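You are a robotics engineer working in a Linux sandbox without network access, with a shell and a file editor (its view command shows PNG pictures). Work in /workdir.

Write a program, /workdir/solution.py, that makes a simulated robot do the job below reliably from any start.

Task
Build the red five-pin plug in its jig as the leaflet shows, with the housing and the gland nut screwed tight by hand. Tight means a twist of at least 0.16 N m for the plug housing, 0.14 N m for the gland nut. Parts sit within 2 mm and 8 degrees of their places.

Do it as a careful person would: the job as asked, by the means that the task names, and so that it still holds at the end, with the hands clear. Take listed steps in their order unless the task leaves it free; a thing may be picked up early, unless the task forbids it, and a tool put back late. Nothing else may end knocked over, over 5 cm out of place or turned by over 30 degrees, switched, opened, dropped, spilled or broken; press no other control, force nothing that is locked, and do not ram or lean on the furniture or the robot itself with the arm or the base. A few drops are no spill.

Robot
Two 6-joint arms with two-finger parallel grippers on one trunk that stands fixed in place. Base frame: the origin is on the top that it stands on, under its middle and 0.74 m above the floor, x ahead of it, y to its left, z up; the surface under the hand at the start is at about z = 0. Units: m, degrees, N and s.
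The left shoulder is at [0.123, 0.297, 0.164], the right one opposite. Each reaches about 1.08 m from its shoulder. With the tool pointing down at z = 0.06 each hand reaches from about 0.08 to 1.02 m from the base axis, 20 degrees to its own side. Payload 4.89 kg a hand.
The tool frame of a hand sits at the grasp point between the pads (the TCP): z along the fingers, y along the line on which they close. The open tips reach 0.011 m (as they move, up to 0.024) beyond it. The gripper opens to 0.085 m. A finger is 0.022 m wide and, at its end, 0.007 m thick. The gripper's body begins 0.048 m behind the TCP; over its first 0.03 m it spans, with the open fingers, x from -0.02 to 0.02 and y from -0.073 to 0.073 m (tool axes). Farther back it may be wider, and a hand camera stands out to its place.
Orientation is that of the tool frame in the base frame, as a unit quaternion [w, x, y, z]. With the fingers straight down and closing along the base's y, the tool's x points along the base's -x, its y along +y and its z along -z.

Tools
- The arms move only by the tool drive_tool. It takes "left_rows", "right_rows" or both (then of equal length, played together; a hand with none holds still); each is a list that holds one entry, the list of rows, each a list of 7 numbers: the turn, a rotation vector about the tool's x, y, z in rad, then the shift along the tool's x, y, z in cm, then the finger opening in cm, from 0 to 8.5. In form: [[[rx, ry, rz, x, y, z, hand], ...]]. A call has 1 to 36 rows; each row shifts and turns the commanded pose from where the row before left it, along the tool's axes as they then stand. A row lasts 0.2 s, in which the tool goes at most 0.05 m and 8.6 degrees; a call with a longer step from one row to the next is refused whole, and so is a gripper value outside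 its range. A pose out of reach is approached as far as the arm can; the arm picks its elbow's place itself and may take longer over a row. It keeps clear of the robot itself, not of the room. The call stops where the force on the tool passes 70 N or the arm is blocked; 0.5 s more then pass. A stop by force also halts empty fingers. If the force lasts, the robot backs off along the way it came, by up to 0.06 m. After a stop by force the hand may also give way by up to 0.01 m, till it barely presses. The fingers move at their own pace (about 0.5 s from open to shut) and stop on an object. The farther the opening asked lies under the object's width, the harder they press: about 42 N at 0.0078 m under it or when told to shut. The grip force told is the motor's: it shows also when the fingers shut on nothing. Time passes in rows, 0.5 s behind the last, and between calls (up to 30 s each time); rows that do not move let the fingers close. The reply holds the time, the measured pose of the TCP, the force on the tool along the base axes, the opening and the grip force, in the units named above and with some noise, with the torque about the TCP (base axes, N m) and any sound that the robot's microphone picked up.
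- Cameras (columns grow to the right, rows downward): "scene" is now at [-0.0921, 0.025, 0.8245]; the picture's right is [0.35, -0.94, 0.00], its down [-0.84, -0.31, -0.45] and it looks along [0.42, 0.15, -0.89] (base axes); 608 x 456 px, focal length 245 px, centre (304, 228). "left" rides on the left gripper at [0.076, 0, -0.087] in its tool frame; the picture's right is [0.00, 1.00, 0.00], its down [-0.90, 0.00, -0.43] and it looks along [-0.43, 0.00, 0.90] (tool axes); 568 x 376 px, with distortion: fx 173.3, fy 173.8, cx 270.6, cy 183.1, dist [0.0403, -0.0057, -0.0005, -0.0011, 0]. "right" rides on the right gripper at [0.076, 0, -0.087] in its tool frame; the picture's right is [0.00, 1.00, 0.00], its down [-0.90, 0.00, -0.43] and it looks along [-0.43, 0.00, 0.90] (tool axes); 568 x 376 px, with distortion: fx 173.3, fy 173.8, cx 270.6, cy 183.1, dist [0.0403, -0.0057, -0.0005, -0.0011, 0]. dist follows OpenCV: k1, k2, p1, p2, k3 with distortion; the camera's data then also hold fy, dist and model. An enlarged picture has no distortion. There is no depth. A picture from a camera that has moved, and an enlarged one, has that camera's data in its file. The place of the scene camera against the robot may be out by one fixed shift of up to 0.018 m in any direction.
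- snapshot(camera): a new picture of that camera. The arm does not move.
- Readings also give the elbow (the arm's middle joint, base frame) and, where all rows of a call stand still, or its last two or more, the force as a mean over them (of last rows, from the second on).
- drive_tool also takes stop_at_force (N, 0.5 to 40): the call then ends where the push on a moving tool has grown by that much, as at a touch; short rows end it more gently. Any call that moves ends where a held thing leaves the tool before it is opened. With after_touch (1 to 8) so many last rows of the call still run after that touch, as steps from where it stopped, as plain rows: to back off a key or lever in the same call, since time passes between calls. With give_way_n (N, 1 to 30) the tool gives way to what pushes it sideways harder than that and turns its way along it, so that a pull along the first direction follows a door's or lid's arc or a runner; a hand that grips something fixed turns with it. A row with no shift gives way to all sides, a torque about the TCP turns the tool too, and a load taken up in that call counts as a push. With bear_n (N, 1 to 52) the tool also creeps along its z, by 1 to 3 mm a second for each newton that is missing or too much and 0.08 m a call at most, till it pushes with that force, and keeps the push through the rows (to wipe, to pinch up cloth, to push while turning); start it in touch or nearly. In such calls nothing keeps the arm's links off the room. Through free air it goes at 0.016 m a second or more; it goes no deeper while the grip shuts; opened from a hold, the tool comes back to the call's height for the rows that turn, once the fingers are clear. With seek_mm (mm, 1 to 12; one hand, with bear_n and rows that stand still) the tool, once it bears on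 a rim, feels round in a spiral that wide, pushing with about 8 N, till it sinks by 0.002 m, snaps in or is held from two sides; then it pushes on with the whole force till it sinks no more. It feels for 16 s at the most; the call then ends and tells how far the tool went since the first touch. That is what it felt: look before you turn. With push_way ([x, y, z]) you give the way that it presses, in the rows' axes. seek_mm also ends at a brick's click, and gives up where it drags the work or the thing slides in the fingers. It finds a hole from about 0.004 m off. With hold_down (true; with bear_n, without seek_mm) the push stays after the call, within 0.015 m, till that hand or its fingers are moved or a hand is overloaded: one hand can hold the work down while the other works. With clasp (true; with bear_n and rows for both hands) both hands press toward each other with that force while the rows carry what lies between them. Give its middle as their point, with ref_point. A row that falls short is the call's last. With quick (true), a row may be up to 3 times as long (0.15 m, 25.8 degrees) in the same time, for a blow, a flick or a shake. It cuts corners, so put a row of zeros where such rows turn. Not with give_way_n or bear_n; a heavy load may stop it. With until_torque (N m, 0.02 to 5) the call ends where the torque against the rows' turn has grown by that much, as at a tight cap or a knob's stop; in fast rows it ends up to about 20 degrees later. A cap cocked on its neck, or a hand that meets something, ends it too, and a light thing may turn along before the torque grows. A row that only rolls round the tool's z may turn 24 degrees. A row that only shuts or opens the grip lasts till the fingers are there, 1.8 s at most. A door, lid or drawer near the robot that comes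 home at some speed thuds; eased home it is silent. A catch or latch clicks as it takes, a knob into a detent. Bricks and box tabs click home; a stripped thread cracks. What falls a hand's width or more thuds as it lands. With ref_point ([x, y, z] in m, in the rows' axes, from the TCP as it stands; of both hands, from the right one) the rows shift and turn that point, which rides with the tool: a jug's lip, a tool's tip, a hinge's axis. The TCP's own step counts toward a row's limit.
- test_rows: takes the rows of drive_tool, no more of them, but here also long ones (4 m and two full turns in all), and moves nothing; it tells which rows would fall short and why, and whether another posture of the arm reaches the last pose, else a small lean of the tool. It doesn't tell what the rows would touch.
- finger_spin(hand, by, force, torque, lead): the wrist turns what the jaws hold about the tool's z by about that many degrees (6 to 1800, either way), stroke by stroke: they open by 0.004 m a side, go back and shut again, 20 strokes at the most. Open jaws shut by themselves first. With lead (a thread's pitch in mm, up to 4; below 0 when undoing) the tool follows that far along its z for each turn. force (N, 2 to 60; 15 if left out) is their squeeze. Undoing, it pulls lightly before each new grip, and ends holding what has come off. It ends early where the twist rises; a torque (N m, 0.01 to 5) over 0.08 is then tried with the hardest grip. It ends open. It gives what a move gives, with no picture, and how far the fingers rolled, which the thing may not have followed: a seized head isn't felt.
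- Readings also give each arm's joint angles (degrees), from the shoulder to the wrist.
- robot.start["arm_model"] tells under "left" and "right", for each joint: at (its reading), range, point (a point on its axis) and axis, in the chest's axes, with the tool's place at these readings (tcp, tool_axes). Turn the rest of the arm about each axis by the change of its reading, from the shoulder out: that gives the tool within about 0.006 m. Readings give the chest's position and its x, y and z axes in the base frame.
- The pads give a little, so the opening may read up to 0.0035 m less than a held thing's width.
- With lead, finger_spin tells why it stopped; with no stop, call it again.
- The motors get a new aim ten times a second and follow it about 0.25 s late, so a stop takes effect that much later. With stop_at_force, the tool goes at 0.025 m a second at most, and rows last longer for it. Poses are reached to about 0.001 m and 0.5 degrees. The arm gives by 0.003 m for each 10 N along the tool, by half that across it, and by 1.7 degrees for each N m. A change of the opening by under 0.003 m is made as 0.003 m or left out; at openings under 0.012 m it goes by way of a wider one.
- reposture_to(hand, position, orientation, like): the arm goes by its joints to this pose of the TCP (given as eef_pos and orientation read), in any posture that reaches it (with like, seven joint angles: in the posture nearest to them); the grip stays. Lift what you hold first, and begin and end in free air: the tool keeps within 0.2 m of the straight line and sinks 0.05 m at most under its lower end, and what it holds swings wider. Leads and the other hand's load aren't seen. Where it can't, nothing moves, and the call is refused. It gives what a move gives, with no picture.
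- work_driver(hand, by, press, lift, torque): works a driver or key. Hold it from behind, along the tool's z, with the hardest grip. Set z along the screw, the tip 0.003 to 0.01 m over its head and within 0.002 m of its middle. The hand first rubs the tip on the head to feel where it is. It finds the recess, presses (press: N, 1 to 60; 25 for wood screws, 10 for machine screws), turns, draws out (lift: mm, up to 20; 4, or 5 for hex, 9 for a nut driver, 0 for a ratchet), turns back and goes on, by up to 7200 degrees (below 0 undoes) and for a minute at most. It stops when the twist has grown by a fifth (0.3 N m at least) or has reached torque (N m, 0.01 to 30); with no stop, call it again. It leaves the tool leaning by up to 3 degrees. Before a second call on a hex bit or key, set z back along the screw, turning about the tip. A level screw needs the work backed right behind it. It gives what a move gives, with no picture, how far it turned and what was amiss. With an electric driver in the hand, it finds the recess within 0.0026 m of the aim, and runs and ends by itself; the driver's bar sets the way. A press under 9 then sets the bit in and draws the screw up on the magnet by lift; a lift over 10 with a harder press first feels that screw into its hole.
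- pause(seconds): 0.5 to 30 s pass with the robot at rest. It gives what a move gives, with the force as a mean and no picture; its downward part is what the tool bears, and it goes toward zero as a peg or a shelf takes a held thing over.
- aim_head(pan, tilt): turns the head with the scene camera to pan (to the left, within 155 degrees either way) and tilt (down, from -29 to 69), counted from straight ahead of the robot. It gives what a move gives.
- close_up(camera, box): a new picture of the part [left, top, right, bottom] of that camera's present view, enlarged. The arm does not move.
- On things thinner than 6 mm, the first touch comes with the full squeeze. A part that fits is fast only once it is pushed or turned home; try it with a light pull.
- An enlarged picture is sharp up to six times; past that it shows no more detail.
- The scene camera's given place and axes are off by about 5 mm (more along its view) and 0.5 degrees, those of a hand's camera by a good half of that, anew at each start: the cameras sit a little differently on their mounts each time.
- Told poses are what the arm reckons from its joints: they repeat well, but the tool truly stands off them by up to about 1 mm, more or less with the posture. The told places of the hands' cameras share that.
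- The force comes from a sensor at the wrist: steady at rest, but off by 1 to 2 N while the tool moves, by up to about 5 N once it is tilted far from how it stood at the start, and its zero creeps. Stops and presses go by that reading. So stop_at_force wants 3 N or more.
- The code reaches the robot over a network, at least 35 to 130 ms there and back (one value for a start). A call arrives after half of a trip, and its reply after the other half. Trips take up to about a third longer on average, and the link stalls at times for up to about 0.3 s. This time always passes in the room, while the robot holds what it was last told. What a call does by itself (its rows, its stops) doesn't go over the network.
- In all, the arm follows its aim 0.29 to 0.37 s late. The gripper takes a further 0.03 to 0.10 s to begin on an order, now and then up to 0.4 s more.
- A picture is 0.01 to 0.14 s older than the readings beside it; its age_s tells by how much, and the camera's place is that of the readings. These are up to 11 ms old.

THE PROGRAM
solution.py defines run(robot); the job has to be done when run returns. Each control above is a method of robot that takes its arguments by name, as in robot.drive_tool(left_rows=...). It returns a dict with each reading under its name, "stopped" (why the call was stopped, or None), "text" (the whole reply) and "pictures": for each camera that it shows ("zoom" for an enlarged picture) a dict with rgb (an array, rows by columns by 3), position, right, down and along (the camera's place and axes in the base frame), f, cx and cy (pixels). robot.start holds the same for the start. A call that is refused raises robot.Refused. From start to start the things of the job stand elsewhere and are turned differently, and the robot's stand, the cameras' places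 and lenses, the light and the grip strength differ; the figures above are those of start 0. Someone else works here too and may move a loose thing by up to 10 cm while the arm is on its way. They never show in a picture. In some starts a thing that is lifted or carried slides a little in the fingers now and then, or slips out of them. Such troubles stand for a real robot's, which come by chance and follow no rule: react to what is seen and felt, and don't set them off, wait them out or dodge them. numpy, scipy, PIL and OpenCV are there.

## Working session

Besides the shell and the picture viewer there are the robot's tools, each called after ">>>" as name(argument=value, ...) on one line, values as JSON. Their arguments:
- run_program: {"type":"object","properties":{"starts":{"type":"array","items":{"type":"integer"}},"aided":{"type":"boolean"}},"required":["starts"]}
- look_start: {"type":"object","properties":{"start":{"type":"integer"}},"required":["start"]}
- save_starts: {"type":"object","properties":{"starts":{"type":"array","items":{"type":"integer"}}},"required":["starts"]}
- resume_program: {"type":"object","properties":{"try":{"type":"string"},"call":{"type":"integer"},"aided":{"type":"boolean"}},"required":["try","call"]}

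Start 0 reads:
time_s: 0.0
left_eef_pos: [0.4834, 0.4854, 0.331]
left_orientation: [0.0, 0.0, 1.0, 0.0]
left_wrist_force: [0.0, 0.0, 0.0]
left_torque: [0.0, 0.0, 0.0]
left_finger_gap: 0.0853
left_gripper_force: 0.0
left_joint angles: [-27.0, -11.6, 0.0, 102.6, 91.1, 90.0, -27.0]
left_elbow: [-0.013, 0.3751, 0.5801]
right_eef_pos: [0.5617, -0.0121, 0.3105]
right_orientation: [0.0, 0.0, 1.0, 0.0]
right_wrist_force: [0.0, 0.0, 0.0]
right_torque: [0.0, 0.0, 0.0]
right_finger_gap: 0.0853
right_gripper_force: 0.1
right_joint angles: [27.2, 19.3, 0.0, 72.5, 91.8, 90.0, 27.2]
right_elbow: [0.1821, -0.3498, 0.565]
chest position: [0.0, -0.0001, 0.164]
chest axes: [[1.0, 0.0, 0.0], [0.0, 1.0, 0.0], [0.0, 0.0, 1.0]]
head pan, tilt: [20.2, 63.4]
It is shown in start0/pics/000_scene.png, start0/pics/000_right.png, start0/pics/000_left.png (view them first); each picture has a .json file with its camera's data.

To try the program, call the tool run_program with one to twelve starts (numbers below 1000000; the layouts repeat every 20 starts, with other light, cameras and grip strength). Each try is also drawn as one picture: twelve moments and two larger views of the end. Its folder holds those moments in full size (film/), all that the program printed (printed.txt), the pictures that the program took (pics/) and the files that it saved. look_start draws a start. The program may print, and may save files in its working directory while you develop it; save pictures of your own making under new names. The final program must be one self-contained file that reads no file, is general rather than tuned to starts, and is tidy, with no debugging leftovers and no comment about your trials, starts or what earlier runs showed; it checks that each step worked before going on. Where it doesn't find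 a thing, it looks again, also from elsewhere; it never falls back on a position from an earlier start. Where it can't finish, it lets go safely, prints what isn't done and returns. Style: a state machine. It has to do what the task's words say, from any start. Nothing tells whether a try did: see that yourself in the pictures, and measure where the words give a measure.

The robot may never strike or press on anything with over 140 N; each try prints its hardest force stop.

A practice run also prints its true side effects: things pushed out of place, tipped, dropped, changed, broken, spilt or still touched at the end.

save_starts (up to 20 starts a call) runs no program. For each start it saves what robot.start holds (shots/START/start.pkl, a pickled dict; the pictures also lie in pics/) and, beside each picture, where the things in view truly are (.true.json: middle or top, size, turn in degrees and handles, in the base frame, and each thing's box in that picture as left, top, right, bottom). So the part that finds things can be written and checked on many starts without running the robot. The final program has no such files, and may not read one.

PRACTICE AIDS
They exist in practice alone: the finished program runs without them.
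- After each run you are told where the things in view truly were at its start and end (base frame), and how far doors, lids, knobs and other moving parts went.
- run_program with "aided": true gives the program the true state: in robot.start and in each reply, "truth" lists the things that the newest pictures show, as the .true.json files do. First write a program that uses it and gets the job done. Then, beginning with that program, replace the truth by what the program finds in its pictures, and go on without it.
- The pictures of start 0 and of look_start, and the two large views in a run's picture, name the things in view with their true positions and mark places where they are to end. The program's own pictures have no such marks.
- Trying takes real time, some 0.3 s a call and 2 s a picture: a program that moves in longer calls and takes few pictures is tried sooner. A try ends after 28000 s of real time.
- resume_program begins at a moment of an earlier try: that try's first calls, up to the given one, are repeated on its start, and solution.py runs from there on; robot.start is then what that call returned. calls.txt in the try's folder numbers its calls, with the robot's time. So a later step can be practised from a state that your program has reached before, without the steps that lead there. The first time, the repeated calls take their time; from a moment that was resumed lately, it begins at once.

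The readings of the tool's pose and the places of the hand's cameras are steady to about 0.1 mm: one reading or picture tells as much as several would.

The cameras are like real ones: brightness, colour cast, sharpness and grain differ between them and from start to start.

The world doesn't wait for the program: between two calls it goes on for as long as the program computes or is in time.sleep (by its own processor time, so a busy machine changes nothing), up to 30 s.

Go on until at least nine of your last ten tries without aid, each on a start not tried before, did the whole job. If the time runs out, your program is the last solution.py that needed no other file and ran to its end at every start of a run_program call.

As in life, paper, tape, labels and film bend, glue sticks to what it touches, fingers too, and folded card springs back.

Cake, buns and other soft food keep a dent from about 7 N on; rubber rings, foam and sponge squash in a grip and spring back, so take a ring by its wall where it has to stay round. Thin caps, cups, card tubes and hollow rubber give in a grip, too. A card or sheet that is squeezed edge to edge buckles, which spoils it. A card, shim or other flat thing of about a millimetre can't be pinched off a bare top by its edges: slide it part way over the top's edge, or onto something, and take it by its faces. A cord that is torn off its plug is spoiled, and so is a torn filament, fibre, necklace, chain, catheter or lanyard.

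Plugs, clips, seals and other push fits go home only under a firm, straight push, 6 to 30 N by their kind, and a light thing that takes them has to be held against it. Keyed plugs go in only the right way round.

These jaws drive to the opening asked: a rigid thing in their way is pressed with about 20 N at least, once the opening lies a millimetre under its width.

```bash
cd /workdir; ls -laR . | head -50; for f in start0/pics/*.json; do echo $f; cat $f; echo; done; nproc; free -g; python3 -V
```

```text
.:
total 16
drwxr-xr-x  4 agent agent 4096 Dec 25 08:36 .
drwxr-xr-x 22 root  root  4096 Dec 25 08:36 ..
drwxr-xr-x  2 agent agent 4096 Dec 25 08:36 pics
drwxr-xr-x  3 agent agent 4096 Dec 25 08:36 start0

./pics:
total 8
drwxr-xr-x 2 agent agent 4096 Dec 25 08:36 .
drwxr-xr-x 4 agent agent 4096 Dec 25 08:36 ..

./start0:
total 12
drwxr-xr-x 3 agent agent 4096 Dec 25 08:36 .
drwxr-xr-x 4 agent agent 4096 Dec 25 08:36 ..
drwxr-xr-x 2 agent agent 4096 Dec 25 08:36 pics

./start0/pics:
total 1016
drwxr-xr-x 2 agent agent   4096 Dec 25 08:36 .
drwxr-xr-x 3 agent agent   4096 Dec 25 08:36 ..
-rw-r--r-- 1 agent agent    272 Jan  1  1970 000_left.json
-rw-r--r-- 1 agent agent 275366 Jan  1  1970 000_left.png
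-rw-r--r-- 1 agent agent    278 Jan  1  1970 000_right.json
-rw-r--r-- 1 agent agent 324825 Jan  1  1970 000_right.png
-rw-r--r-- 1 agent agent    197 Jan  1  1970 000_scene.json
-rw-r--r-- 1 agent agent 412117 Jan  1  1970 000_scene.png
start0/pics/000_left.json
{"position": [0.4077, 0.4854, 0.417], "right": [0.0003, 1.0, -0.0009], "down": [0.9028, 0.0, 0.4302], "along": [0.4302, -0.0009, -0.9028], "f": 173.3, "cx": 270.6, "cy": 183.1, "fy": 173.8, "dist": [0.0403, -0.0057, -0.0005, -0.0011, 0], "model": "radial", "age_s": 0.016}
start0/pics/000_right.json
{"position": [0.4844, -0.0113, 0.3968], "right": [0.0008, 1.0, -0.0002], "down": [0.9029, -0.0006, 0.4298], "along": [0.4298, -0.0005, -0.9029], "f": 173.3, "cx": 270.6, "cy": 183.1, "fy": 173.8, "dist": [0.0403, -0.0057, -0.0005, -0.0011, 0], "model": "radial", "age_s": 0.045}
start0/pics/000_scene.json
{"position": [-0.0921, 0.025, 0.8245], "right": [0.3451, -0.9385, 0.0], "down": [-0.839, -0.3085, -0.4483], "along": [0.4207, 0.1547, -0.8939], "f": 245.1, "cx": 304.0, "cy": 228.0, "age_s": 0.015}
2
               total        used        free      shared  buff/cache   available
Mem:               3           0           3           0           0           3
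Swap:              0           0           0
Python 3.13.15
```

View /workdir/start0/pics/000_scene.png

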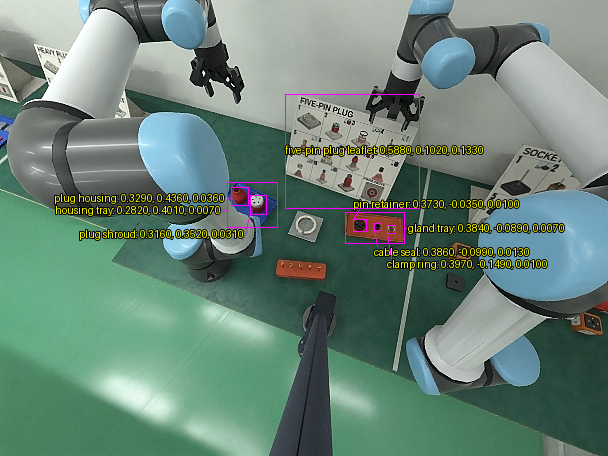

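View /workdir/start0/pics/000_right.png

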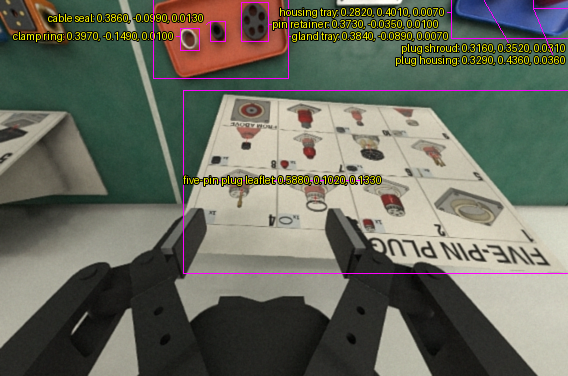

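View /workdir/start0/pics/000_left.png

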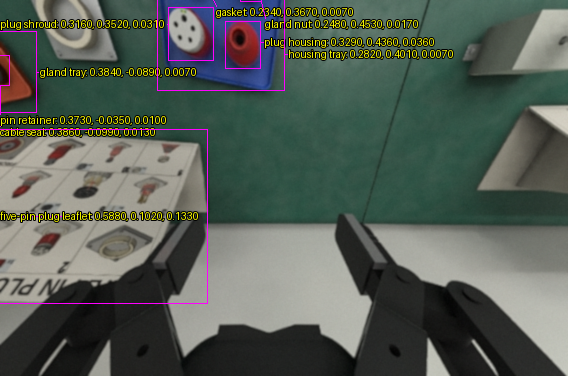

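>>> save_starts(starts=[0,1,2,3,4,5,6,7,8,9,10,11,12,13,14,15,16,17,18,19])

```text
shots/0: start.pkl, pics/000_scene.true.json, pics/000_right.true.json, pics/000_left.true.json
shots/1: start.pkl, pics/000_scene.true.json, pics/000_right.true.json, pics/000_left.true.json
shots/2: start.pkl, pics/000_scene.true.json, pics/000_right.true.json, pics/000_left.true.json
shots/3: start.pkl, pics/000_scene.true.json, pics/000_right.true.json, pics/000_left.true.json
shots/4: start.pkl, pics/000_scene.true.json, pics/000_right.true.json, pics/000_left.true.json
shots/5: start.pkl, pics/000_scene.true.json, pics/000_right.true.json, pics/000_left.true.json
shots/6: start.pkl, pics/000_scene.true.json, pics/000_right.true.json, pics/000_left.true.json
shots/7: start.pkl, pics/000_scene.true.json, pics/000_right.true.json, pics/000_left.true.json
shots/8: start.pkl, pics/000_scene.true.json, pics/000_right.true.json, pics/000_left.true.json
shots/9: start.pkl, pics/000_scene.true.json, pics/000_right.true.json, pics/000_left.true.json
shots/10: start.pkl, pics/000_scene.true.json, pics/000_right.true.json, pics/000_left.true.json
shots/11: start.pkl, pics/000_scene.true.json, pics/000_right.true.json, pics/000_left.true.json
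shots/12: start.pkl, pics/000_scene.true.json, pics/000_right.true.json, pics/000_left.true.json
shots/13: start.pkl, pics/000_scene.true.json, pics/000_right.true.json, pics/000_left.true.json
shots/14: start.pkl, pics/000_scene.true.json, pics/000_right.true.json, pics/000_left.true.json
shots/15: start.pkl, pics/000_scene.true.json, pics/000_right.true.json, pics/000_left.true.json
shots/16: start.pkl, pics/000_scene.true.json, pics/000_right.true.json, pics/000_left.true.json
shots/17: start.pkl, pics/000_scene.true.json, pics/000_right.true.json, pics/000_left.true.json
shots/18: start.pkl, pics/000_scene.true.json, pics/000_right.true.json, pics/000_left.true.json
shots/19: start.pkl, pics/000_scene.true.json, pics/000_right.true.json, pics/000_left.true.json
```

```bash
cd /workdir; ls -R shots | head -30; cat shots/0/pics/*.true.json; python3 -c "
import pickle,numpy as np
d=pickle.load(open('shots/0/start.pkl','rb'))
for k,v in d.items():
    if k=='pictures':
        for c,p in v.items(): print(c,{a:(b if a!='rgb' else b.shape) for a,b in p.items()})
    else: print(k,repr(v))
"; pip list 2>/dev/null
```

```text
shots:
0
1
10
11
12
13
14
15
16
17
18
19
2
3
4
5
6
7
8
9

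shots/0:
pics
start.pkl

shots/0/pics:
000_left.json
000_left.png
000_left.true.json
{"time_s": 0.0, "things": [{"name": "plug shroud", "centre": [0.316, 0.352, 0.031], "size": [0.056, 0.06, 0.053], "yaw": -99.0, "tilt": 0, "foot_top_z": [0.004, 0.057], "box": [168, 7, 213, 60]}, {"name": "pin retainer", "centre": [0.373, -0.035, 0.01], "size": [0.045, 0.045, 0.012], "yaw": -78.0, "tilt": 0, "foot_top_z": [0.004, 0.016], "box": [-29, 55, 9, 85]}, {"name": "gasket", "centre": [0.234, 0.367, 0.007], "size": [0.057, 0.057, 0.006], "yaw": -99.0, "tilt": 0, "foot_top_z": [0.004, 0.01], "box": [184, -13, 212, -3]}, {"name": "cable seal", "centre": [0.386, -0.099, 0.013], "size": [0.021, 0.021, 0.018], "yaw": -78.0, "tilt": 0, "foot_top_z": [0.004, 0.022], "box": [-32, 76, -29, 85]}, {"name": "clamp ring", "centre": [0.397, -0.149, 0.01], "size": [0.027, 0.027, 0.012], "yaw": -78.0, "tilt": 0, "foot_top_z": [0.004, 0.016]}, {"name": "plug housing", "centre": [0.329, 0.436, 0.036], "size": [0.057, 0.057, 0.063], "yaw": -99.0, "tilt": 0, "foot_top_z": [0.004, 0.067], "box": [225, 21, 260, 68]}, {"name": "gland nut", "centre": [0.248, 0.453, 0.017], "size": [0.037, 0.037, 0.025], "yaw": -99.0, "tilt": 0, "foot_top_z": [0.004, 0.029], "box": [240, -12, 261, 1]}, {"name": "five-pin plug leaflet", "centre": [0.588, 0.102, 0.133], "size": [0.42, 0.193, 0.265], "yaw": -94.0, "tilt": 0, "foot_top_z": [0.0, 0.265], "box": [-32, 129, 207, 303]}, {"name": "gland tray", "centre": [0.384, -0.089, 0.007], "size": [0.21, 0.1, 0.014], "yaw": -78.0, "tilt": 0, "foot_top_z": [0.0, 0.014], "box": [-33, 31, 36, 112]}, {"name": "housing tray", "centre": [0.282, 0.401, 0.007], "size": [0.2, 0.2, 0.014], "yaw": -99.0, "tilt": 0, "foot_top_z": [0.0, 0.014], "box": [157, -14, 284, 90]}]}{"time_s": 0.0,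 "things": [{"name": "plug shroud", "centre": [0.316, 0.352, 0.031], "size": [0.056, 0.06, 0.053], "yaw": -99.0, "tilt": 0, "foot_top_z": [0.004, 0.057], "box": [483, -17, 533, -1]}, {"name": "pin retainer", "centre": [0.373, -0.035, 0.01], "size": [0.045, 0.045, 0.012], "yaw": -78.0, "tilt": 0, "foot_top_z": [0.004, 0.016], "box": [241, 2, 268, 41]}, {"name": "gasket", "centre": [0.234, 0.367, 0.007], "size": [0.057, 0.057, 0.006], "yaw": -99.0, "tilt": 0, "foot_top_z": [0.004, 0.01]}, {"name": "cable seal", "centre": [0.386, -0.099, 0.013], "size": [0.021, 0.021, 0.018], "yaw": -78.0, "tilt": 0, "foot_top_z": [0.004, 0.022], "box": [210, 21, 225, 41]}, {"name": "clamp ring", "centre": [0.397, -0.149, 0.01], "size": [0.027, 0.027, 0.012], "yaw": -78.0, "tilt": 0, "foot_top_z": [0.004, 0.016], "box": [180, 28, 199, 50]}, {"name": "plug housing", "centre": [0.329, 0.436, 0.036], "size": [0.057, 0.057, 0.063], "yaw": -99.0, "tilt": 0, "foot_top_z": [0.004, 0.067], "box": [533, -17, 571, 8]}, {"name": "gland nut", "centre": [0.248, 0.453, 0.017], "size": [0.037, 0.037, 0.025], "yaw": -99.0, "tilt": 0, "foot_top_z": [0.004, 0.029]}, {"name": "five-pin plug leaflet", "centre": [0.588, 0.102, 0.133], "size": [0.42, 0.193, 0.265], "yaw": -94.0, "tilt": 0, "foot_top_z": [0.0, 0.265], "box": [183, 90, 569, 273]}, {"name": "gland tray", "centre": [0.384, -0.089, 0.007], "size": [0.21, 0.1, 0.014], "yaw": -78.0, "tilt": 0, "foot_top_z": [0.0, 0.014], "box": [153, -14, 288, 78]}, {"name": "housing tray", "centre": [0.282, 0.401, 0.007], "size": [0.2, 0.2, 0.014], "yaw": -99.0, "tilt": 0, "foot_top_z": [0.0, 0.014], "box": [451, -17, 571, 38]}]}{"time_s": 0.0, "things": [{"name": "plug shroud", "centre": [0.316, 0.352, 0.031], "size": [0.056, 0.06, 0.053], "yaw": -99.0, "tilt": 0, "foot_top_z":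 [0.004, 0.057], "box": [250, 195, 266, 214]}, {"name": "pin retainer", "centre": [0.373, -0.035, 0.01], "size": [0.045, 0.045, 0.012], "yaw": -78.0, "tilt": 0, "foot_top_z": [0.004, 0.016], "box": [353, 219, 366, 231]}, {"name": "gasket", "centre": [0.234, 0.367, 0.007], "size": [0.057, 0.057, 0.006], "yaw": -99.0, "tilt": 0, "foot_top_z": [0.004, 0.01]}, {"name": "cable seal", "centre": [0.386, -0.099, 0.013], "size": [0.021, 0.021, 0.018], "yaw": -78.0, "tilt": 0, "foot_top_z": [0.004, 0.022], "box": [374, 223, 381, 230]}, {"name": "clamp ring", "centre": [0.397, -0.149, 0.01], "size": [0.027, 0.027, 0.012], "yaw": -78.0, "tilt": 0, "foot_top_z": [0.004, 0.016], "box": [387, 225, 395, 233]}, {"name": "plug housing", "centre": [0.329, 0.436, 0.036], "size": [0.057, 0.057, 0.063], "yaw": -99.0, "tilt": 0, "foot_top_z": [0.004, 0.067], "box": [231, 187, 248, 205]}, {"name": "gland nut", "centre": [0.248, 0.453, 0.017], "size": [0.037, 0.037, 0.025], "yaw": -99.0, "tilt": 0, "foot_top_z": [0.004, 0.029]}, {"name": "five-pin plug leaflet", "centre": [0.588, 0.102, 0.133], "size": [0.42, 0.193, 0.265], "yaw": -94.0, "tilt": 0, "foot_top_z": [0.0, 0.265], "box": [285, 94, 419, 208]}, {"name": "gland tray", "centre": [0.384, -0.089, 0.007], "size": [0.21, 0.1, 0.014], "yaw": -78.0, "tilt": 0, "foot_top_z": [0.0, 0.014], "box": [345, 212, 404, 243]}, {"name": "housing tray", "centre": [0.282, 0.401, 0.007], "size": [0.2, 0.2, 0.014], "yaw": -99.0, "tilt": 0, "foot_top_z": [0.0, 0.014], "box": [227, 182, 277, 227]}]}stopped None
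text 'time_s: 0.0\nleft_eef_pos: [0.4834, 0.4854, 0.331]\nleft_orientation: [0.0, 0.0, 1.0, 0.0]\nleft_wrist_force: [0.0, 0.0, 0.0]\nleft_torque: [0.0, 0.0, 0.0]\nleft_finger_gap: 0.0853\nleft_gripper_force: 0.0\nleft_joint angles: [-27.0, -11.6, 0.0, 102.6, 91.1, 90.0, -27.0]\nleft_elbow: [-0.013, 0.3751, 0.5801]\nright_eef_pos: [0.5617, -0.0121, 0.3105]\nright_orientation: [0.0, 0.0, 1.0, 0.0]\nright_wrist_force: [0.0, 0.0, 0.0]\nright_torque: [0.0, 0.0, 0.0]\nright_finger_gap: 0.0853\nright_gripper_force: 0.1\nright_joint angles: [27.2, 19.3, 0.0, 72.5, 91.8, 90.0, 27.2]\nright_elbow: [0.1821, -0.3498, 0.565]\nchest position: [0.0, -0.0001, 0.164]\nchest axes: [[1.0, 0.0, 0.0], [0.0, 1.0, 0.0], [0.0, 0.0, 1.0]]\nhead pan, tilt: [20.2, 63.4]'
time_s 0.0
left_eef_pos [0.4834, 0.4854, 0.331]
left_orientation [0.0, 0.0, 1.0, 0.0]
left_wrist_force [0.0, 0.0, 0.0]
left_torque [0.0, 0.0, 0.0]
left_finger_gap 0.0853
left_gripper_force 0.0
left_joint angles [-27.0, -11.6, 0.0, 102.6, 91.1, 90.0, -27.0]
left_elbow [-0.013, 0.3751, 0.5801]
right_eef_pos [0.5617, -0.0121, 0.3105]
right_orientation [0.0, 0.0, 1.0, 0.0]
right_wrist_force [0.0, 0.0, 0.0]
right_torque [0.0, 0.0, 0.0]
right_finger_gap 0.0853
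right_gripper_force 0.1
right_joint angles [27.2, 19.3, 0.0, 72.5, 91.8, 90.0, 27.2]
right_elbow [0.1821, -0.3498, 0.565]
chest position [0.0, -0.0001, 0.164]
chest axes [[1.0, 0.0, 0.0], [0.0, 1.0, 0.0], [0.0, 0.0, 1.0]]
head pan, tilt [20.2, 63.4]
scene {'position': array([-0.0921,  0.025 ,  0.8245]), 'right': array([ 0.3451, -0.9385,  0.    ]), 'down': array([-0.839 , -0.3085, -0.4483]), 'along': array([ 0.4207,  0.1547, -0.8939]), 'f': 245.1, 'cx': 304.0, 'cy': 228.0, 'age_s': 0.015, 'rgb': (456, 608, 3)}
right {'position': array([ 0.4844, -0.0113,  0.3968]), 'right': array([ 8.e-04,  1.e+00, -2.e-04]), 'down': array([ 9.029e-01, -6.000e-04,  4.298e-01]), 'along': array([ 4.298e-01, -5.000e-04, -9.029e-01]), 'f': 173.3, 'cx': 270.6, 'cy': 183.1, 'fy': 173.8, 'dist': array([ 0.0403, -0.0057, -0.0005, -0.0011,  0.    ]), 'model': 'radial', 'age_s': 0.045, 'rgb': (376, 568, 3)}
left {'position': array([0.4077, 0.4854, 0.417 ]), 'right': array([ 3.e-04,  1.e+00, -9.e-04]), 'down': array([0.9028, 0.    , 0.4302]), 'along': array([ 4.302e-01, -9.000e-04, -9.028e-01]), 'f': 173.3, 'cx': 270.6, 'cy': 183.1, 'fy': 173.8, 'dist': array([ 0.0403, -0.0057, -0.0005, -0.0011,  0.    ]), 'model': 'radial', 'age_s': 0.016, 'rgb': (376, 568, 3)}
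arm_model {'left': {'at': [-27.0, -11.55, 0.0, 102.64, 91.12, 89.98, -27.02], 'range': [[-170.0, 170.0], [-95.0, 112.0], [0.0, 0.0], [2.0, 164.0], [-66.0, 273.0], [-170.0, 170.0], [-175.0, 175.0]], 'point': [[0.06, 0.42, 0.0], [0.1227, 0.297, 0.0], [0.1227, 0.297, 0.0], [-0.0127, 0.3751, 0.4164], [0.3365, 0.5531, 0.409], [0.3942, 0.4399, 0.409], [0.4834, 0.4853, 0.3091]], 'axis': [[0.0, 0.0, -1.0], [-0.454, 0.891, 0.0], [0.0, 0.0, 0.0], [-0.454, 0.891, 0.0], [0.454, -0.891, 0.0], [0.891, 0.454, 0.0006], [-0.0007, 0.0001, 1.0]], 'slides': [False, False, False, False, False, False, False], 'tcp': [0.4835, 0.4853, 0.167], 'tool_axes': [[-1.0, 0.0003, -0.0007], [0.0003, 1.0, -0.0001], [0.0007, -0.0001, -1.0]]}, 'right': {'at': [27.15, 19.33, 0.0, 72.47, 91.81, 89.96, 27.2], 'range': [[-170.0, 170.0], [-95.0, 112.0], [0.0, 0.0], [2.0, 164.0], [-66.0, 273.0], [-170.0, 170.0], [-175.0, 175.0]], 'point': [[0.06, -0.42, 0.0], [-0.003, -0.2972, 0.0], [-0.003, -0.2972, 0.0], [0.182, -0.3496, 0.4011], [0.5306, -0.1707, 0.3888], [0.4727, -0.0577, 0.3888], [0.5616, -0.012, 0.2888]], 'axis': [[0.0, 0.0, 1.0], [-0.4564, 0.8898, 0.0], [0.0, 0.0, 0.0], [-0.4564, 0.8898, 0.0], [0.4564, -0.8898, 0.0], [-0.8898, -0.4564, -0.0001], [-0.0002, 0.0006, -1.0]], 'slides': [False, False, False, False, False, False, False], 'tcp': [0.5616, -0.012, 0.1467], 'tool_axes': [[-1.0, 0.0008, 0.0002], [0.0008, 1.0, 0.0006], [-0.0002, 0.0006, -1.0]]}}
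```

```bash
cd /workdir; cat > sheet.py <<'E'
import pickle,numpy as np,cv2,json
ims=[]
for s in range(20):
    d=pickle.load(open(f'shots/{s}/start.pkl','rb'))
    im=d['pictures']['scene']['rgb'].copy()
    cv2.putText(im,str(s),(10,440),0,1,(255,255,0),2)
    ims.append(im)
    print(s,d['left_eef_pos'],d['right_eef_pos'],d['head pan, tilt'],d['pictures']['scene']['position'],d['pictures']['scene']['f'],d['pictures']['left']['f'],d['pictures']['right']['f'])
    th={}
    for c in ('scene','left','right'):
        for t in json.load(open(f'shots/{s}/pics/000_{c}.true.json'))['things']: th[t['name']]=t
    for n,t in th.items(): print('    ',n,t['centre'],t['yaw'],t['size'])
for k in range(0,20,6):
    g=ims[k:k+6]
    while len(g)<6: g.append(np.zeros_like(ims[0]))
    cv2.imwrite(f'sheet{k}.png',np.vstack([np.hstack(g[:3]),np.hstack(g[3:])])[:,:,::-1])
E
python3 sheet.py | head -130; python3 -c "import cv2,scipy,numpy,PIL;print(cv2.__version__,scipy.__version__,numpy.__version__)"; python3 -c "import matplotlib"
```

```text
0 [0.4834, 0.4854, 0.331] [0.5617, -0.0121, 0.3105] [20.2, 63.4] [-0.0921  0.025   0.8245] 245.1 173.3 173.3
     plug shroud [0.316, 0.352, 0.031] -99.0 [0.056, 0.06, 0.053]
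     pin retainer [0.373, -0.035, 0.01] -78.0 [0.045, 0.045, 0.012]
     gasket [0.234, 0.367, 0.007] -99.0 [0.057, 0.057, 0.006]
     cable seal [0.386, -0.099, 0.013] -78.0 [0.021, 0.021, 0.018]
     clamp ring [0.397, -0.149, 0.01] -78.0 [0.027, 0.027, 0.012]
     plug housing [0.329, 0.436, 0.036] -99.0 [0.057, 0.057, 0.063]
     gland nut [0.248, 0.453, 0.017] -99.0 [0.037, 0.037, 0.025]
     five-pin plug leaflet [0.588, 0.102, 0.133] -94.0 [0.42, 0.193, 0.265]
     gland tray [0.384, -0.089, 0.007] -78.0 [0.21, 0.1, 0.014]
     housing tray [0.282, 0.401, 0.007] -99.0 [0.2, 0.2, 0.014]
1 [0.552, 0.0994, 0.2703] [0.4782, -0.423, 0.3223] [-1.6, 63.0] [-0.0871 -0.0021  0.8249] 306.2 173.3 173.3
     plug shroud [0.397, 0.157, 0.031] -103.0 [0.056, 0.06, 0.053]
     pin retainer [0.449, -0.138, 0.01] -100.0 [0.045, 0.045, 0.012]
     gasket [0.317, 0.177, 0.007] -103.0 [0.057, 0.057, 0.006]
     cable seal [0.438, -0.202, 0.013] -100.0 [0.021, 0.021, 0.018]
     clamp ring [0.429, -0.253, 0.01] -100.0 [0.027, 0.027, 0.012]
     thick earth pin [0.203, -0.205, 0.038] -122.0 [0.011, 0.011, 0.067]
     plug housing [0.416, 0.24, 0.036] -103.0 [0.057, 0.057, 0.063]
     gland nut [0.337, 0.261, 0.017] -103.0 [0.037, 0.037, 0.025]
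     five-pin plug leaflet [0.622, -0.002, 0.133] -90.0 [0.42, 0.193, 0.265]
     scorched tier [0.38, -0.54, 0.021] -90.0 [0.054, 0.054, 0.041]
     housing tray [0.367, 0.208, 0.007] -103.0 [0.2, 0.2, 0.014]
     socket tier [0.38, -0.64, 0.021] -90.0 [0.054, 0.054, 0.041]
     tower lid [0.275, -0.54, 0.007] -90.0 [0.054, 0.054, 0.013]
     gland tray [0.44, -0.192, 0.007] -100.0 [0.21, 0.1, 0.014]
     charger tier [0.275, -0.64, 0.015] -90.0 [0.054, 0.054, 0.029]
     tower leaflet [0.614, -0.78, 0.133] -90.0 [0.42, 0.193, 0.265]
2 [0.6296, 0.0336, 0.2794] [0.6529, -0.428, 0.3047] [6.2, 63.9] [-0.0889  0.0077  0.8239] 304.1 173.3 173.3
     plug shroud [0.292, 0.161, 0.031] -63.0 [0.056, 0.06, 0.053]
     pin retainer [0.358, -0.177, 0.01] -92.0 [0.045, 0.045, 0.012]
     gasket [0.218, 0.124, 0.007] -63.0 [0.057, 0.057, 0.006]
     cable seal [0.355, -0.242, 0.013] -92.0 [0.021, 0.021, 0.018]
     clamp ring [0.354, -0.294, 0.01] -92.0 [0.027, 0.027, 0.012]
     thick earth pin [0.202, -0.145, 0.038] -78.0 [0.011, 0.011, 0.067]
     plug housing [0.253, 0.236, 0.036] -63.0 [0.057, 0.057, 0.063]
     gland nut [0.178, 0.202, 0.017] -63.0 [0.037, 0.037, 0.025]
     five-pin plug leaflet [0.579, -0.029, 0.133] -92.0 [0.42, 0.193, 0.265]
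     tower leaflet [0.614, -0.78, 0.133] -90.0 [0.42, 0.193, 0.265]
3 [0.5143, 0.2243, 0.308] [0.529, -0.1869, 0.3413] [19.9, 66.7] [-0.097   0.0228  0.8204] 266.9 173.3 173.3
     plug shroud [0.315, 0.295, 0.031] -77.0 [0.056, 0.06, 0.053]
     pin retainer [0.316, -0.045, 0.01] -88.0 [0.045, 0.045, 0.012]
     gasket [0.235, 0.276, 0.007] -77.0 [0.057, 0.057, 0.006]
     cable seal [0.319, -0.11, 0.013] -88.0 [0.021, 0.021, 0.018]
     clamp ring [0.321, -0.162, 0.01] -88.0 [0.027, 0.027, 0.012]
     plug housing [0.295, 0.377, 0.036] -77.0 [0.057, 0.057, 0.063]
     gland nut [0.214, 0.361, 0.017] -77.0 [0.037, 0.037, 0.025]
     five-pin plug leaflet [0.512, 0.086, 0.133] -91.0 [0.42, 0.193, 0.265]
     housing tray [0.266, 0.327, 0.007] -77.0 [0.2, 0.2, 0.014]
     gland tray [0.318, -0.1, 0.007] -88.0 [0.21, 0.1, 0.014]
4 [0.4968, 0.2615, 0.2798] [0.5263, -0.1948, 0.2547] [0.6, 68.5] [-9.590e-02  6.000e-04  8.184e-01] 235.3 173.3 173.3
     plug shroud [0.286, 0.244, 0.031] -120.0 [0.056, 0.06, 0.053]
     pin retainer [0.285, -0.085, 0.01] -122.0 [0.045, 0.045, 0.012]
     gasket [0.214, 0.286, 0.007] -120.0 [0.057, 0.057, 0.006]
     clamp ring [0.223, -0.184, 0.01] -122.0 [0.027, 0.027, 0.012]
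     plug housing [0.327, 0.318, 0.036] -120.0 [0.057, 0.057, 0.063]
     gland nut [0.258, 0.362, 0.017] -120.0 [0.037, 0.037, 0.025]
     five-pin plug leaflet [0.532, 0.161, 0.133] -93.0 [0.42, 0.193, 0.265]
     housing tray [0.272, 0.302, 0.007] -120.0 [0.2, 0.2, 0.014]
     gland tray [0.256, -0.132, 0.007] -122.0 [0.21, 0.1, 0.014]
     scorched tier [0.33, -0.44, 0.021] -90.0 [0.054, 0.054, 0.041]
5 [0.5746, 0.4564, 0.2757] [0.5521, -0.0992, 0.295] [26.3, 57.2] [-0.087   0.0361  0.8327] 266.8 173.3 173.3
     plug shroud [0.332, 0.246, 0.031] -113.0 [0.056, 0.06, 0.053]
     pin retainer [0.323, -0.095, 0.01] -73.0 [0.045, 0.045, 0.012]
     gasket [0.256, 0.279, 0.007] -113.0 [0.057, 0.057, 0.006]
     cable seal [0.342, -0.157, 0.013] -73.0 [0.021, 0.021, 0.018]
     clamp ring [0.358, -0.207, 0.01] -73.0 [0.027, 0.027, 0.012]
     plug housing [0.364, 0.324, 0.036] -113.0 [0.057, 0.057, 0.063]
     gland nut [0.29, 0.359, 0.017] -113.0 [0.037, 0.037, 0.025]
     five-pin plug leaflet [0.573, 0.142, 0.133] -91.0 [0.42, 0.193, 0.265]
     gland tray [0.339, -0.148, 0.007] -73.0 [0.21, 0.1, 0.014]
     housing tray [0.311, 0.301, 0.007] -113.0 [0.2, 0.2, 0.014]
6 [0.5596, 0.0438, 0.3222] [0.554, -0.4133, 0.2647] [-2.8, 64.6] [-0.0897 -0.0035  0.8229] 310.9 173.3 173.3
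     plug shroud [0.3, 0.163, 0.031] -93.0 [0.056, 0.06, 0.053]
     pin retainer [0.385, -0.144, 0.01] -91.0 [0.045, 0.045, 0.012]
     gasket [0.218, 0.168, 0.007] -93.0 [0.057, 0.057, 0.006]
     cable seal [0.384, -0.209, 0.013] -91.0 [0.021, 0.021, 0.018]
     clamp ring [0.384, -0.261, 0.01] -91.0 [0.027, 0.027, 0.012]
     thick earth pin [0.213, -0.187, 0.038] -108.0 [0.011, 0.011, 0.067]
     plug housing [0.304, 0.248, 0.036] -93.0 [0.057, 0.057, 0.063]
     gland nut [0.222, 0.255, 0.017] -93.0 [0.037, 0.037, 0.025]
     five-pin plug leaflet [0.593, -0.033, 0.133] -94.0 [0.42, 0.193, 0.265]
     scorched tier [0.38, -0.54, 0.021] -90.0 [0.054, 0.054, 0.041]
     socket tier [0.38, -0.64, 0.021] -90.0 [0.054, 0.054, 0.041]
     gland tray [0.384, -0.199, 0.007] -91.0 [0.21, 0.1, 0.014]
     tower leaflet [0.614, -0.78, 0.133] -90.0 [0.42, 0.193, 0.265]
7 [0.5523, 0.0953, 0.2838] [0.5038, -0.4648, 0.3286] [1.8, 66.3] [-0.0924  0.0021  0.8209] 316.2 173.3 173.3
     plug shroud [0.278, 0.161, 0.031] -75.0 [0.056, 0.06, 0.053]
     pin retainer [0.369, -0.129, 0.01] -92.0 [0.045, 0.045, 0.012]
     gasket [0.198, 0.14, 0.007] -75.0 [0.057, 0.057, 0.006]
     cable seal [0.367, -0.194, 0.013] -92.0 [0.021, 0.021, 0.018]
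     clamp ring [0.365, -0.246, 0.01] -92.0 [0.027, 0.027, 0.012]
     thick earth pin [0.168, -0.147, 0.038] -75.0 [0.011, 0.011, 0.067]
     plug housing [0.255, 0.243, 0.036] -75.0 [0.057, 0.057, 0.063]
     gland nut [0.175, 0.224, 0.017] -75.0 [0.037, 0.037, 0.025]
     five-pin plug leaflet [0.572, 0.051, 0.133] -94.0 [0.42, 0.193, 0.265]
     scorched tier [0.38, -0.54, 0.021] -90.0 [0.054, 0.054, 0.041]
     socket tier [0.38, -0.64, 0.021] -90.0 [0.054, 0.054, 0.041]
     tower lid [0.275, -0.54, 0.007] -90.0 [0.054, 0.054, 0.013]
     tower leaflet [0.614, -0.78, 0.133] -90.0 [0.42, 0.193, 0.265]
     charger tier [0.275, -0.64, 0.015] -90.0 [0.054, 0.054, 0.029]
     gland tray [0.367, -0.184, 0.007] -92.0 [0.21, 0.1, 0.014]
     housing tray [0.227, 0.192, 0.007] -75.0 [0.2, 0.2, 0.014]
8 [0.5357, 0.1685, 0.2502] [0.5516, -0.3073, 0.2601] [-2.6, 66.7] [-0.093  -0.003   0.8204] 259.4 173.3 173.3
     plug shroud [0.331, 0.216, 0.031] -62.0 [0.056, 0.06, 0.053]
     pin retainer [0.283, -0.194, 0.01] -74.0 [0.045, 0.045, 0.012]
     gasket [0.257, 0.178, 0.007] -62.0 [0.057, 0.057, 0.006]
     cable seal [0.301, -0.256, 0.013] -74.0 [0.021, 0.021, 0.018]
     clamp ring [0.315, -0.306, 0.01] -74.0 [0.027, 0.027, 0.012]
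     plug housing [0.29, 0.291, 0.036] -62.0 [0.057, 0.057, 0.063]
     gland nut [0.216, 0.255, 0.017] -62.0 [0.037, 0.037, 0.025]
     five-pin plug leaflet [0.602, 0.079, 0.133] -92.0 [0.42, 0.193, 0.265]
     housing tray [0.274, 0.235, 0.007] -62.0 [0.2, 0.2, 0.014]
     gland tray [0.298, -0.247, 0.007] -74.0 [0.21, 0.1, 0.014]
     scorched tier [0.38, -0.54, 0.021] -90.0 [0.054, 0.054, 0.041]
     socket tier [0.38, -0.64, 0.021] -90.0 [0.054, 0.054, 0.041]
9 [0.4749, 0.0045, 0.3005] [0.6278, -0.4615, 0.2573] [10.8, 60.3] [-0.0844  0.0145  0.8285] 276.3 173.3 173.3
     plug shroud [0.318, 0.169, 0.031] -117.0 [0.056, 0.06, 0.053]
     pin retainer [0.338, -0.13, 0.01] -78.0 [0.045, 0.045, 0.012]
     gasket [0.245, 0.208, 0.007] -117.0 [0.057, 0.057, 0.006]
     cable seal [0.351, -0.194, 0.013] -78.0 [0.021, 0.021, 0.018]
     clamp ring [0.362, -0.245, 0.01] -78.0 [0.027, 0.027, 0.012]
     thick earth pin [0.213, -0.196, 0.038] -84.0 [0.011, 0.011, 0.067]
     plug housing [0.357, 0.245, 0.036] -117.0 [0.057, 0.057, 0.063]
     gland nut [0.285, 0.286, 0.017] -117.0 [0.037, 0.037, 0.025]
     five-pin plug leaflet [0.59, 0.021, 0.133] -83.0 [0.42, 0.193, 0.265]
     scorched tier [0.38, -0.54, 0.021] -90.0 [0.054, 0.054, 0.041]
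     tower leaflet [0.614, -0.78, 0.133] -90.0 [0.42, 0.193, 0.265]
     gland tray [0.349, -0.184, 0.007] -78.0 [0.21, 0.1, 0.014]
     housing tray [0.302, 0.226, 0.007] -117.0 [0.2, 0.2, 0.014]
4.12.0 1.16.1 2.3.5Exception ignored on flushing sys.stdout:
BrokenPipeError: [Errno 32] Broken pipe
Traceback (most recent call last):
  File "<string>", line 1, in <module>
    import matplotlib
ModuleNotFoundError: No module named 'matplotlib'
```

View /workdir/sheet0.png

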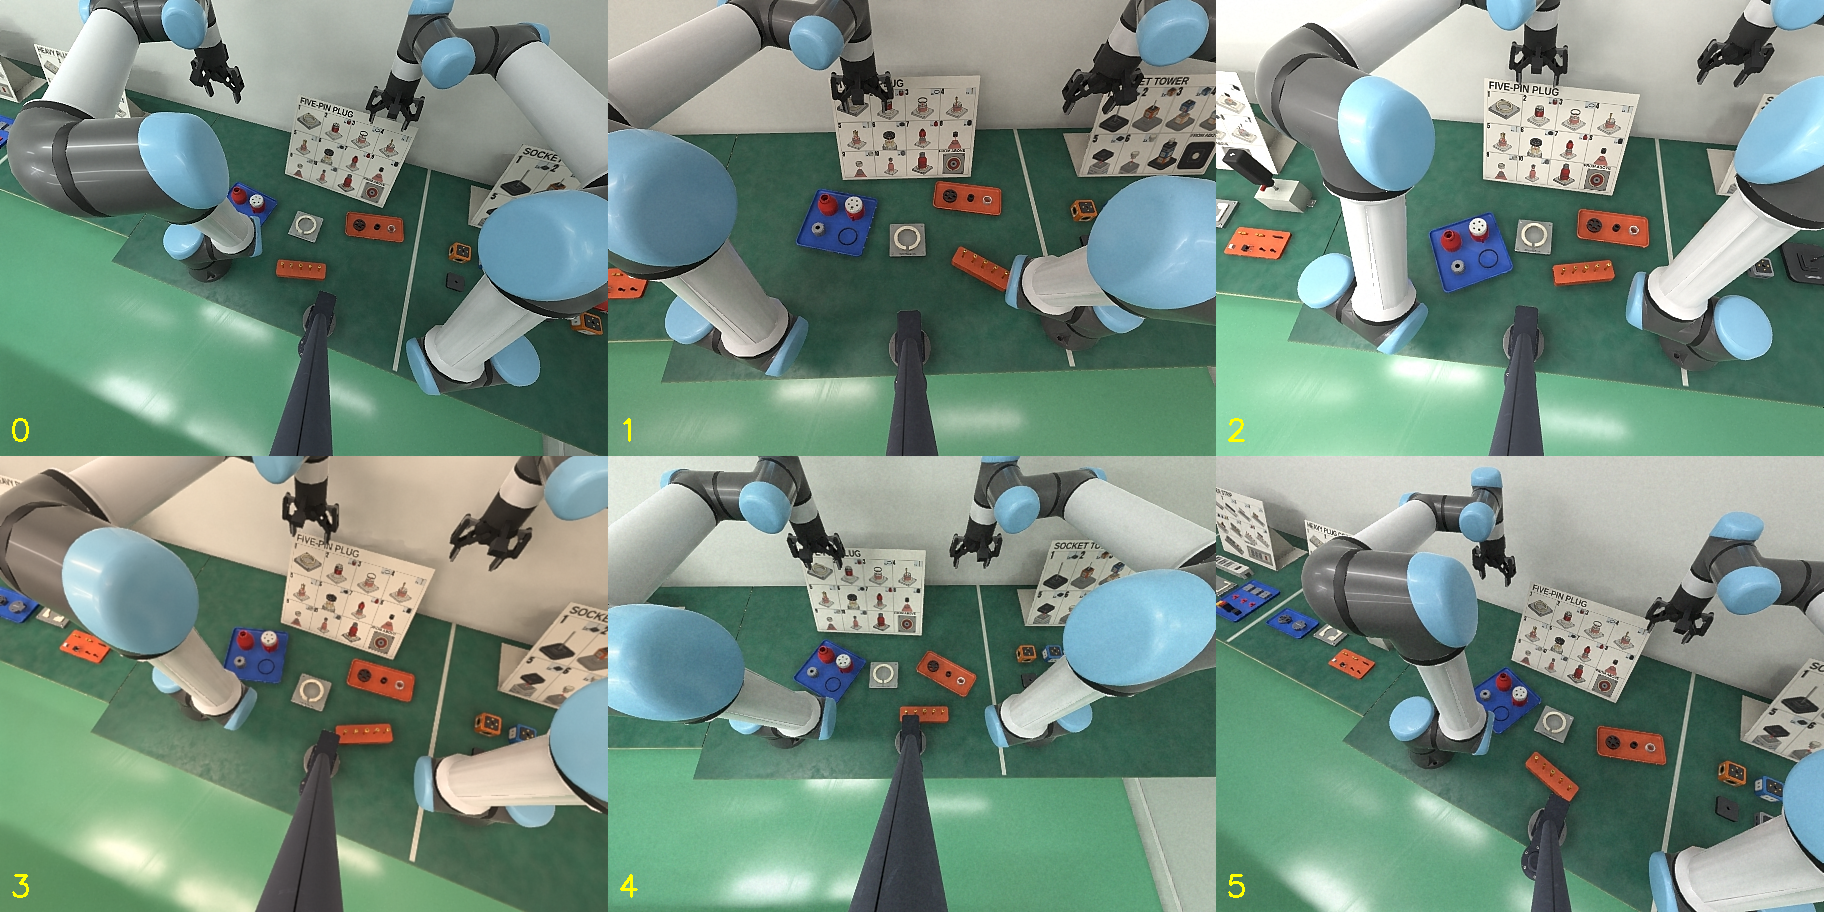

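```bash
cd /workdir; python3 sheet.py > layouts.txt; cat > solution.py <<'E'
import numpy as np, cv2
def run(robot):
    def sv(n,r,k='zoom'):
        cv2.imwrite(n+'.png', r['pictures'][k]['rgb'][:,:,::-1]); print(n,{a:(b if a!='rgb' else b.shape) for a,b in r['pictures'][k].items()})
    r=robot.close_up(camera='scene',box=[255,65,435,200]); sv('leaf',r); print(r['text'])
    for i,(x,y) in enumerate([(260,85),(335,90),(260,130),(335,135)]):
        r=robot.close_up(camera='scene',box=[x,y,x+92,y+69]); sv('leaf%d'%i,r)
    r=robot.close_up(camera='scene',box=[205,200,325,295]); sv('blue',r)
    r=robot.close_up(camera='scene',box=[275,200,375,275]); sv('jig',r)
    r=robot.close_up(camera='scene',box=[325,205,440,295]); sv('rack',r)
E
```

```text
(no output)
```

>>> run_program(starts=[2], aided=true)

```text
start 2: the program ran to its end; ended at 1 s after 8 calls; force stops 0; side effects: none; picture: runs/002_start2/film.png
truly, at the start (base frame, m): plug shroud middle [0.292, 0.161, 0.031], turned -63.0 degrees; pin retainer middle [0.358, -0.177, 0.01], turned -92.0 degrees; gasket middle [0.218, 0.124, 0.007], turned -63.0 degrees; cable seal middle [0.355, -0.242, 0.013], turned -92.0 degrees; clamp ring middle [0.354, -0.294, 0.01], turned -92.0 degrees; thick earth pin middle [0.202, -0.145, 0.038], turned -78.0 degrees; plug housing middle [0.253, 0.236, 0.036], turned -63.0 degrees; gland nut middle [0.178, 0.202, 0.017], turned -63.0 degrees; five-pin plug leaflet middle [0.579, -0.029, 0.133], turned -92.0 degrees; tower leaflet middle [0.614, -0.78, 0.133], turned -90.0 degrees
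truly, at the end (base frame, m): plug shroud middle [0.292, 0.161, 0.031], turned -63.0 degrees; pin retainer middle [0.358, -0.177, 0.01], turned -92.0 degrees; gasket middle [0.218, 0.124, 0.007], turned -63.0 degrees; cable seal middle [0.355, -0.242, 0.013], turned -92.0 degrees; clamp ring middle [0.354, -0.294, 0.01], turned -92.0 degrees; thick earth pin middle [0.202, -0.145, 0.038], turned -78.0 degrees; thin pin middle [0.189, -0.086, 0.038], turned -78.0 degrees; thin pin middle [0.196, -0.115, 0.038], turned -78.0 degrees; thin pin middle [0.208, -0.174, 0.038], turned -78.0 degrees; thin pin middle [0.215, -0.203, 0.038], turned -78.0 degrees; plug housing middle [0.253, 0.236, 0.036], turned -63.0 degrees; gland nut middle [0.178, 0.202, 0.017], turned -63.0 degrees; five-pin plug leaflet middle [0.579, -0.029, 0.133], turned -92.0 degrees; tower leaflet middle [0.614, -0.78, 0.133], turned -90.0 degrees
leaf {'position': array([-0.0889,  0.0077,  0.8239]), 'right': array([ 0.1077, -0.9942,  0.    ]), 'down': array([-0.8925, -0.0967, -0.4405]), 'along': array([ 0.4379,  0.0474, -0.8978]), 'f': 1027.1, 'cx': 165.5, 'cy': 550.6, 'age_s': 0.04, 'rgb': (456, 608, 3)}
3.38 times; it has an f, cx and cy of its own
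leaf0 {'position': array([-0.0889,  0.0077,  0.8239]), 'right': array([ 0.1077, -0.9942,  0.    ]), 'down': array([-0.8925, -0.0967, -0.4405]), 'along': array([ 0.4379,  0.0474, -0.8978]), 'f': 2009.6, 'cx': 290.8, 'cy': 945.0, 'age_s': 0.027, 'rgb': (456, 608, 3)}
leaf1 {'position': array([-0.0889,  0.0077,  0.8239]), 'right': array([ 0.1077, -0.9942,  0.    ]), 'down': array([-0.8925, -0.0967, -0.4405]), 'along': array([ 0.4379,  0.0474, -0.8978]), 'f': 2009.6, 'cx': -204.9, 'cy': 912.0, 'age_s': 0.028, 'rgb': (456, 608, 3)}
leaf2 {'position': array([-0.0889,  0.0077,  0.8239]), 'right': array([ 0.1077, -0.9942,  0.    ]), 'down': array([-0.8925, -0.0967, -0.4405]), 'along': array([ 0.4379,  0.0474, -0.8978]), 'f': 2009.6, 'cx': 290.8, 'cy': 647.7, 'age_s': 0.048, 'rgb': (456, 608, 3)}
leaf3 {'position': array([-0.0889,  0.0077,  0.8239]), 'right': array([ 0.1077, -0.9942,  0.    ]), 'down': array([-0.8925, -0.0967, -0.4405]), 'along': array([ 0.4379,  0.0474, -0.8978]), 'f': 2009.6, 'cx': -204.9, 'cy': 614.6, 'age_s': 0.022, 'rgb': (456, 608, 3)}
blue {'position': array([-0.0889,  0.0077,  0.8239]), 'right': array([ 0.1077, -0.9942,  0.    ]), 'down': array([-0.8925, -0.0967, -0.4405]), 'along': array([ 0.4379,  0.0474, -0.8978]), 'f': 1459.6, 'cx': 491.2, 'cy': 134.4, 'age_s': 0.052, 'rgb': (456, 608, 3)}
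jig {'position': array([-0.0889,  0.0077,  0.8239]), 'right': array([ 0.1077, -0.9942,  0.    ]), 'down': array([-0.8925, -0.0967, -0.4405]), 'along': array([ 0.4379,  0.0474, -0.8978]), 'f': 1848.8, 'cx': 176.3, 'cy': 170.2, 'age_s': 0.049, 'rgb': (456, 608, 3)}
rack {'position': array([-0.0889,  0.0077,  0.8239]), 'right': array([ 0.1077, -0.9942,  0.    ]), 'down': array([-0.8925, -0.0967, -0.4405]), 'along': array([ 0.4379,  0.0474, -0.8978]), 'f': 1540.7, 'cx': -93.7, 'cy': 116.5, 'age_s': 0.026, 'rgb': (456, 608, 3)}
```

```bash
cd /workdir; ls runs/002_start2 runs/002_start2/*; cat runs/002_start2/calls.txt; cd runs/002_start2; python3 -c "
import cv2,numpy as np
g=[cv2.imread(f'leaf{i}.png') for i in range(4)]
cv2.imwrite('/workdir/v.png',cv2.resize(np.vstack([np.hstack(g[:2]),np.hstack(g[2:])]),None,fx=1.5,fy=1.5,interpolation=cv2.INTER_CUBIC))
g=[cv2.imread(f'{i}.png') for i in ('leaf','blue','jig','rack')]
cv2.imwrite('/workdir/v2.png',cv2.resize(np.vstack([np.hstack(g[:2]),np.hstack(g[2:])]),None,fx=1.5,fy=1.5,interpolation=cv2.INTER_CUBIC))
"
```

```text
runs/002_start2/blue.png
runs/002_start2/calls.txt
runs/002_start2/film.png
runs/002_start2/jig.png
runs/002_start2/leaf.png
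runs/002_start2/leaf0.png
runs/002_start2/leaf1.png
runs/002_start2/leaf2.png
runs/002_start2/leaf3.png
runs/002_start2/printed.txt
runs/002_start2/rack.png
runs/002_start2/solution.py

runs/002_start2:
blue.png
calls.txt
film
film.png
jig.png
leaf.png
leaf0.png
leaf1.png
leaf2.png
leaf3.png
pics
printed.txt
rack.png
solution.py

runs/002_start2/film:
00_0s.png
01_0s.png
02_0s.png
03_0s.png
04_0s.png
05_0s.png
06_1s.png
07_1s.png
08_1s.png
09_1s.png
10_1s.png
11_1s.png

runs/002_start2/pics:
000_left.json
000_left.png
000_right.json
000_right.png
000_scene.json
000_scene.png
001_zoom.json
001_zoom.png
002_zoom.json
002_zoom.png
003_zoom.json
003_zoom.png
004_zoom.json
004_zoom.png
005_zoom.json
005_zoom.png
006_zoom.json
006_zoom.png
007_zoom.json
007_zoom.png
008_zoom.json
008_zoom.png
1 0.1 s close_up
2 0.2 s close_up
3 0.3 s close_up
4 0.4 s close_up
5 0.6 s close_up
6 0.7 s close_up
7 0.8 s close_up
8 0.9 s close_up
```

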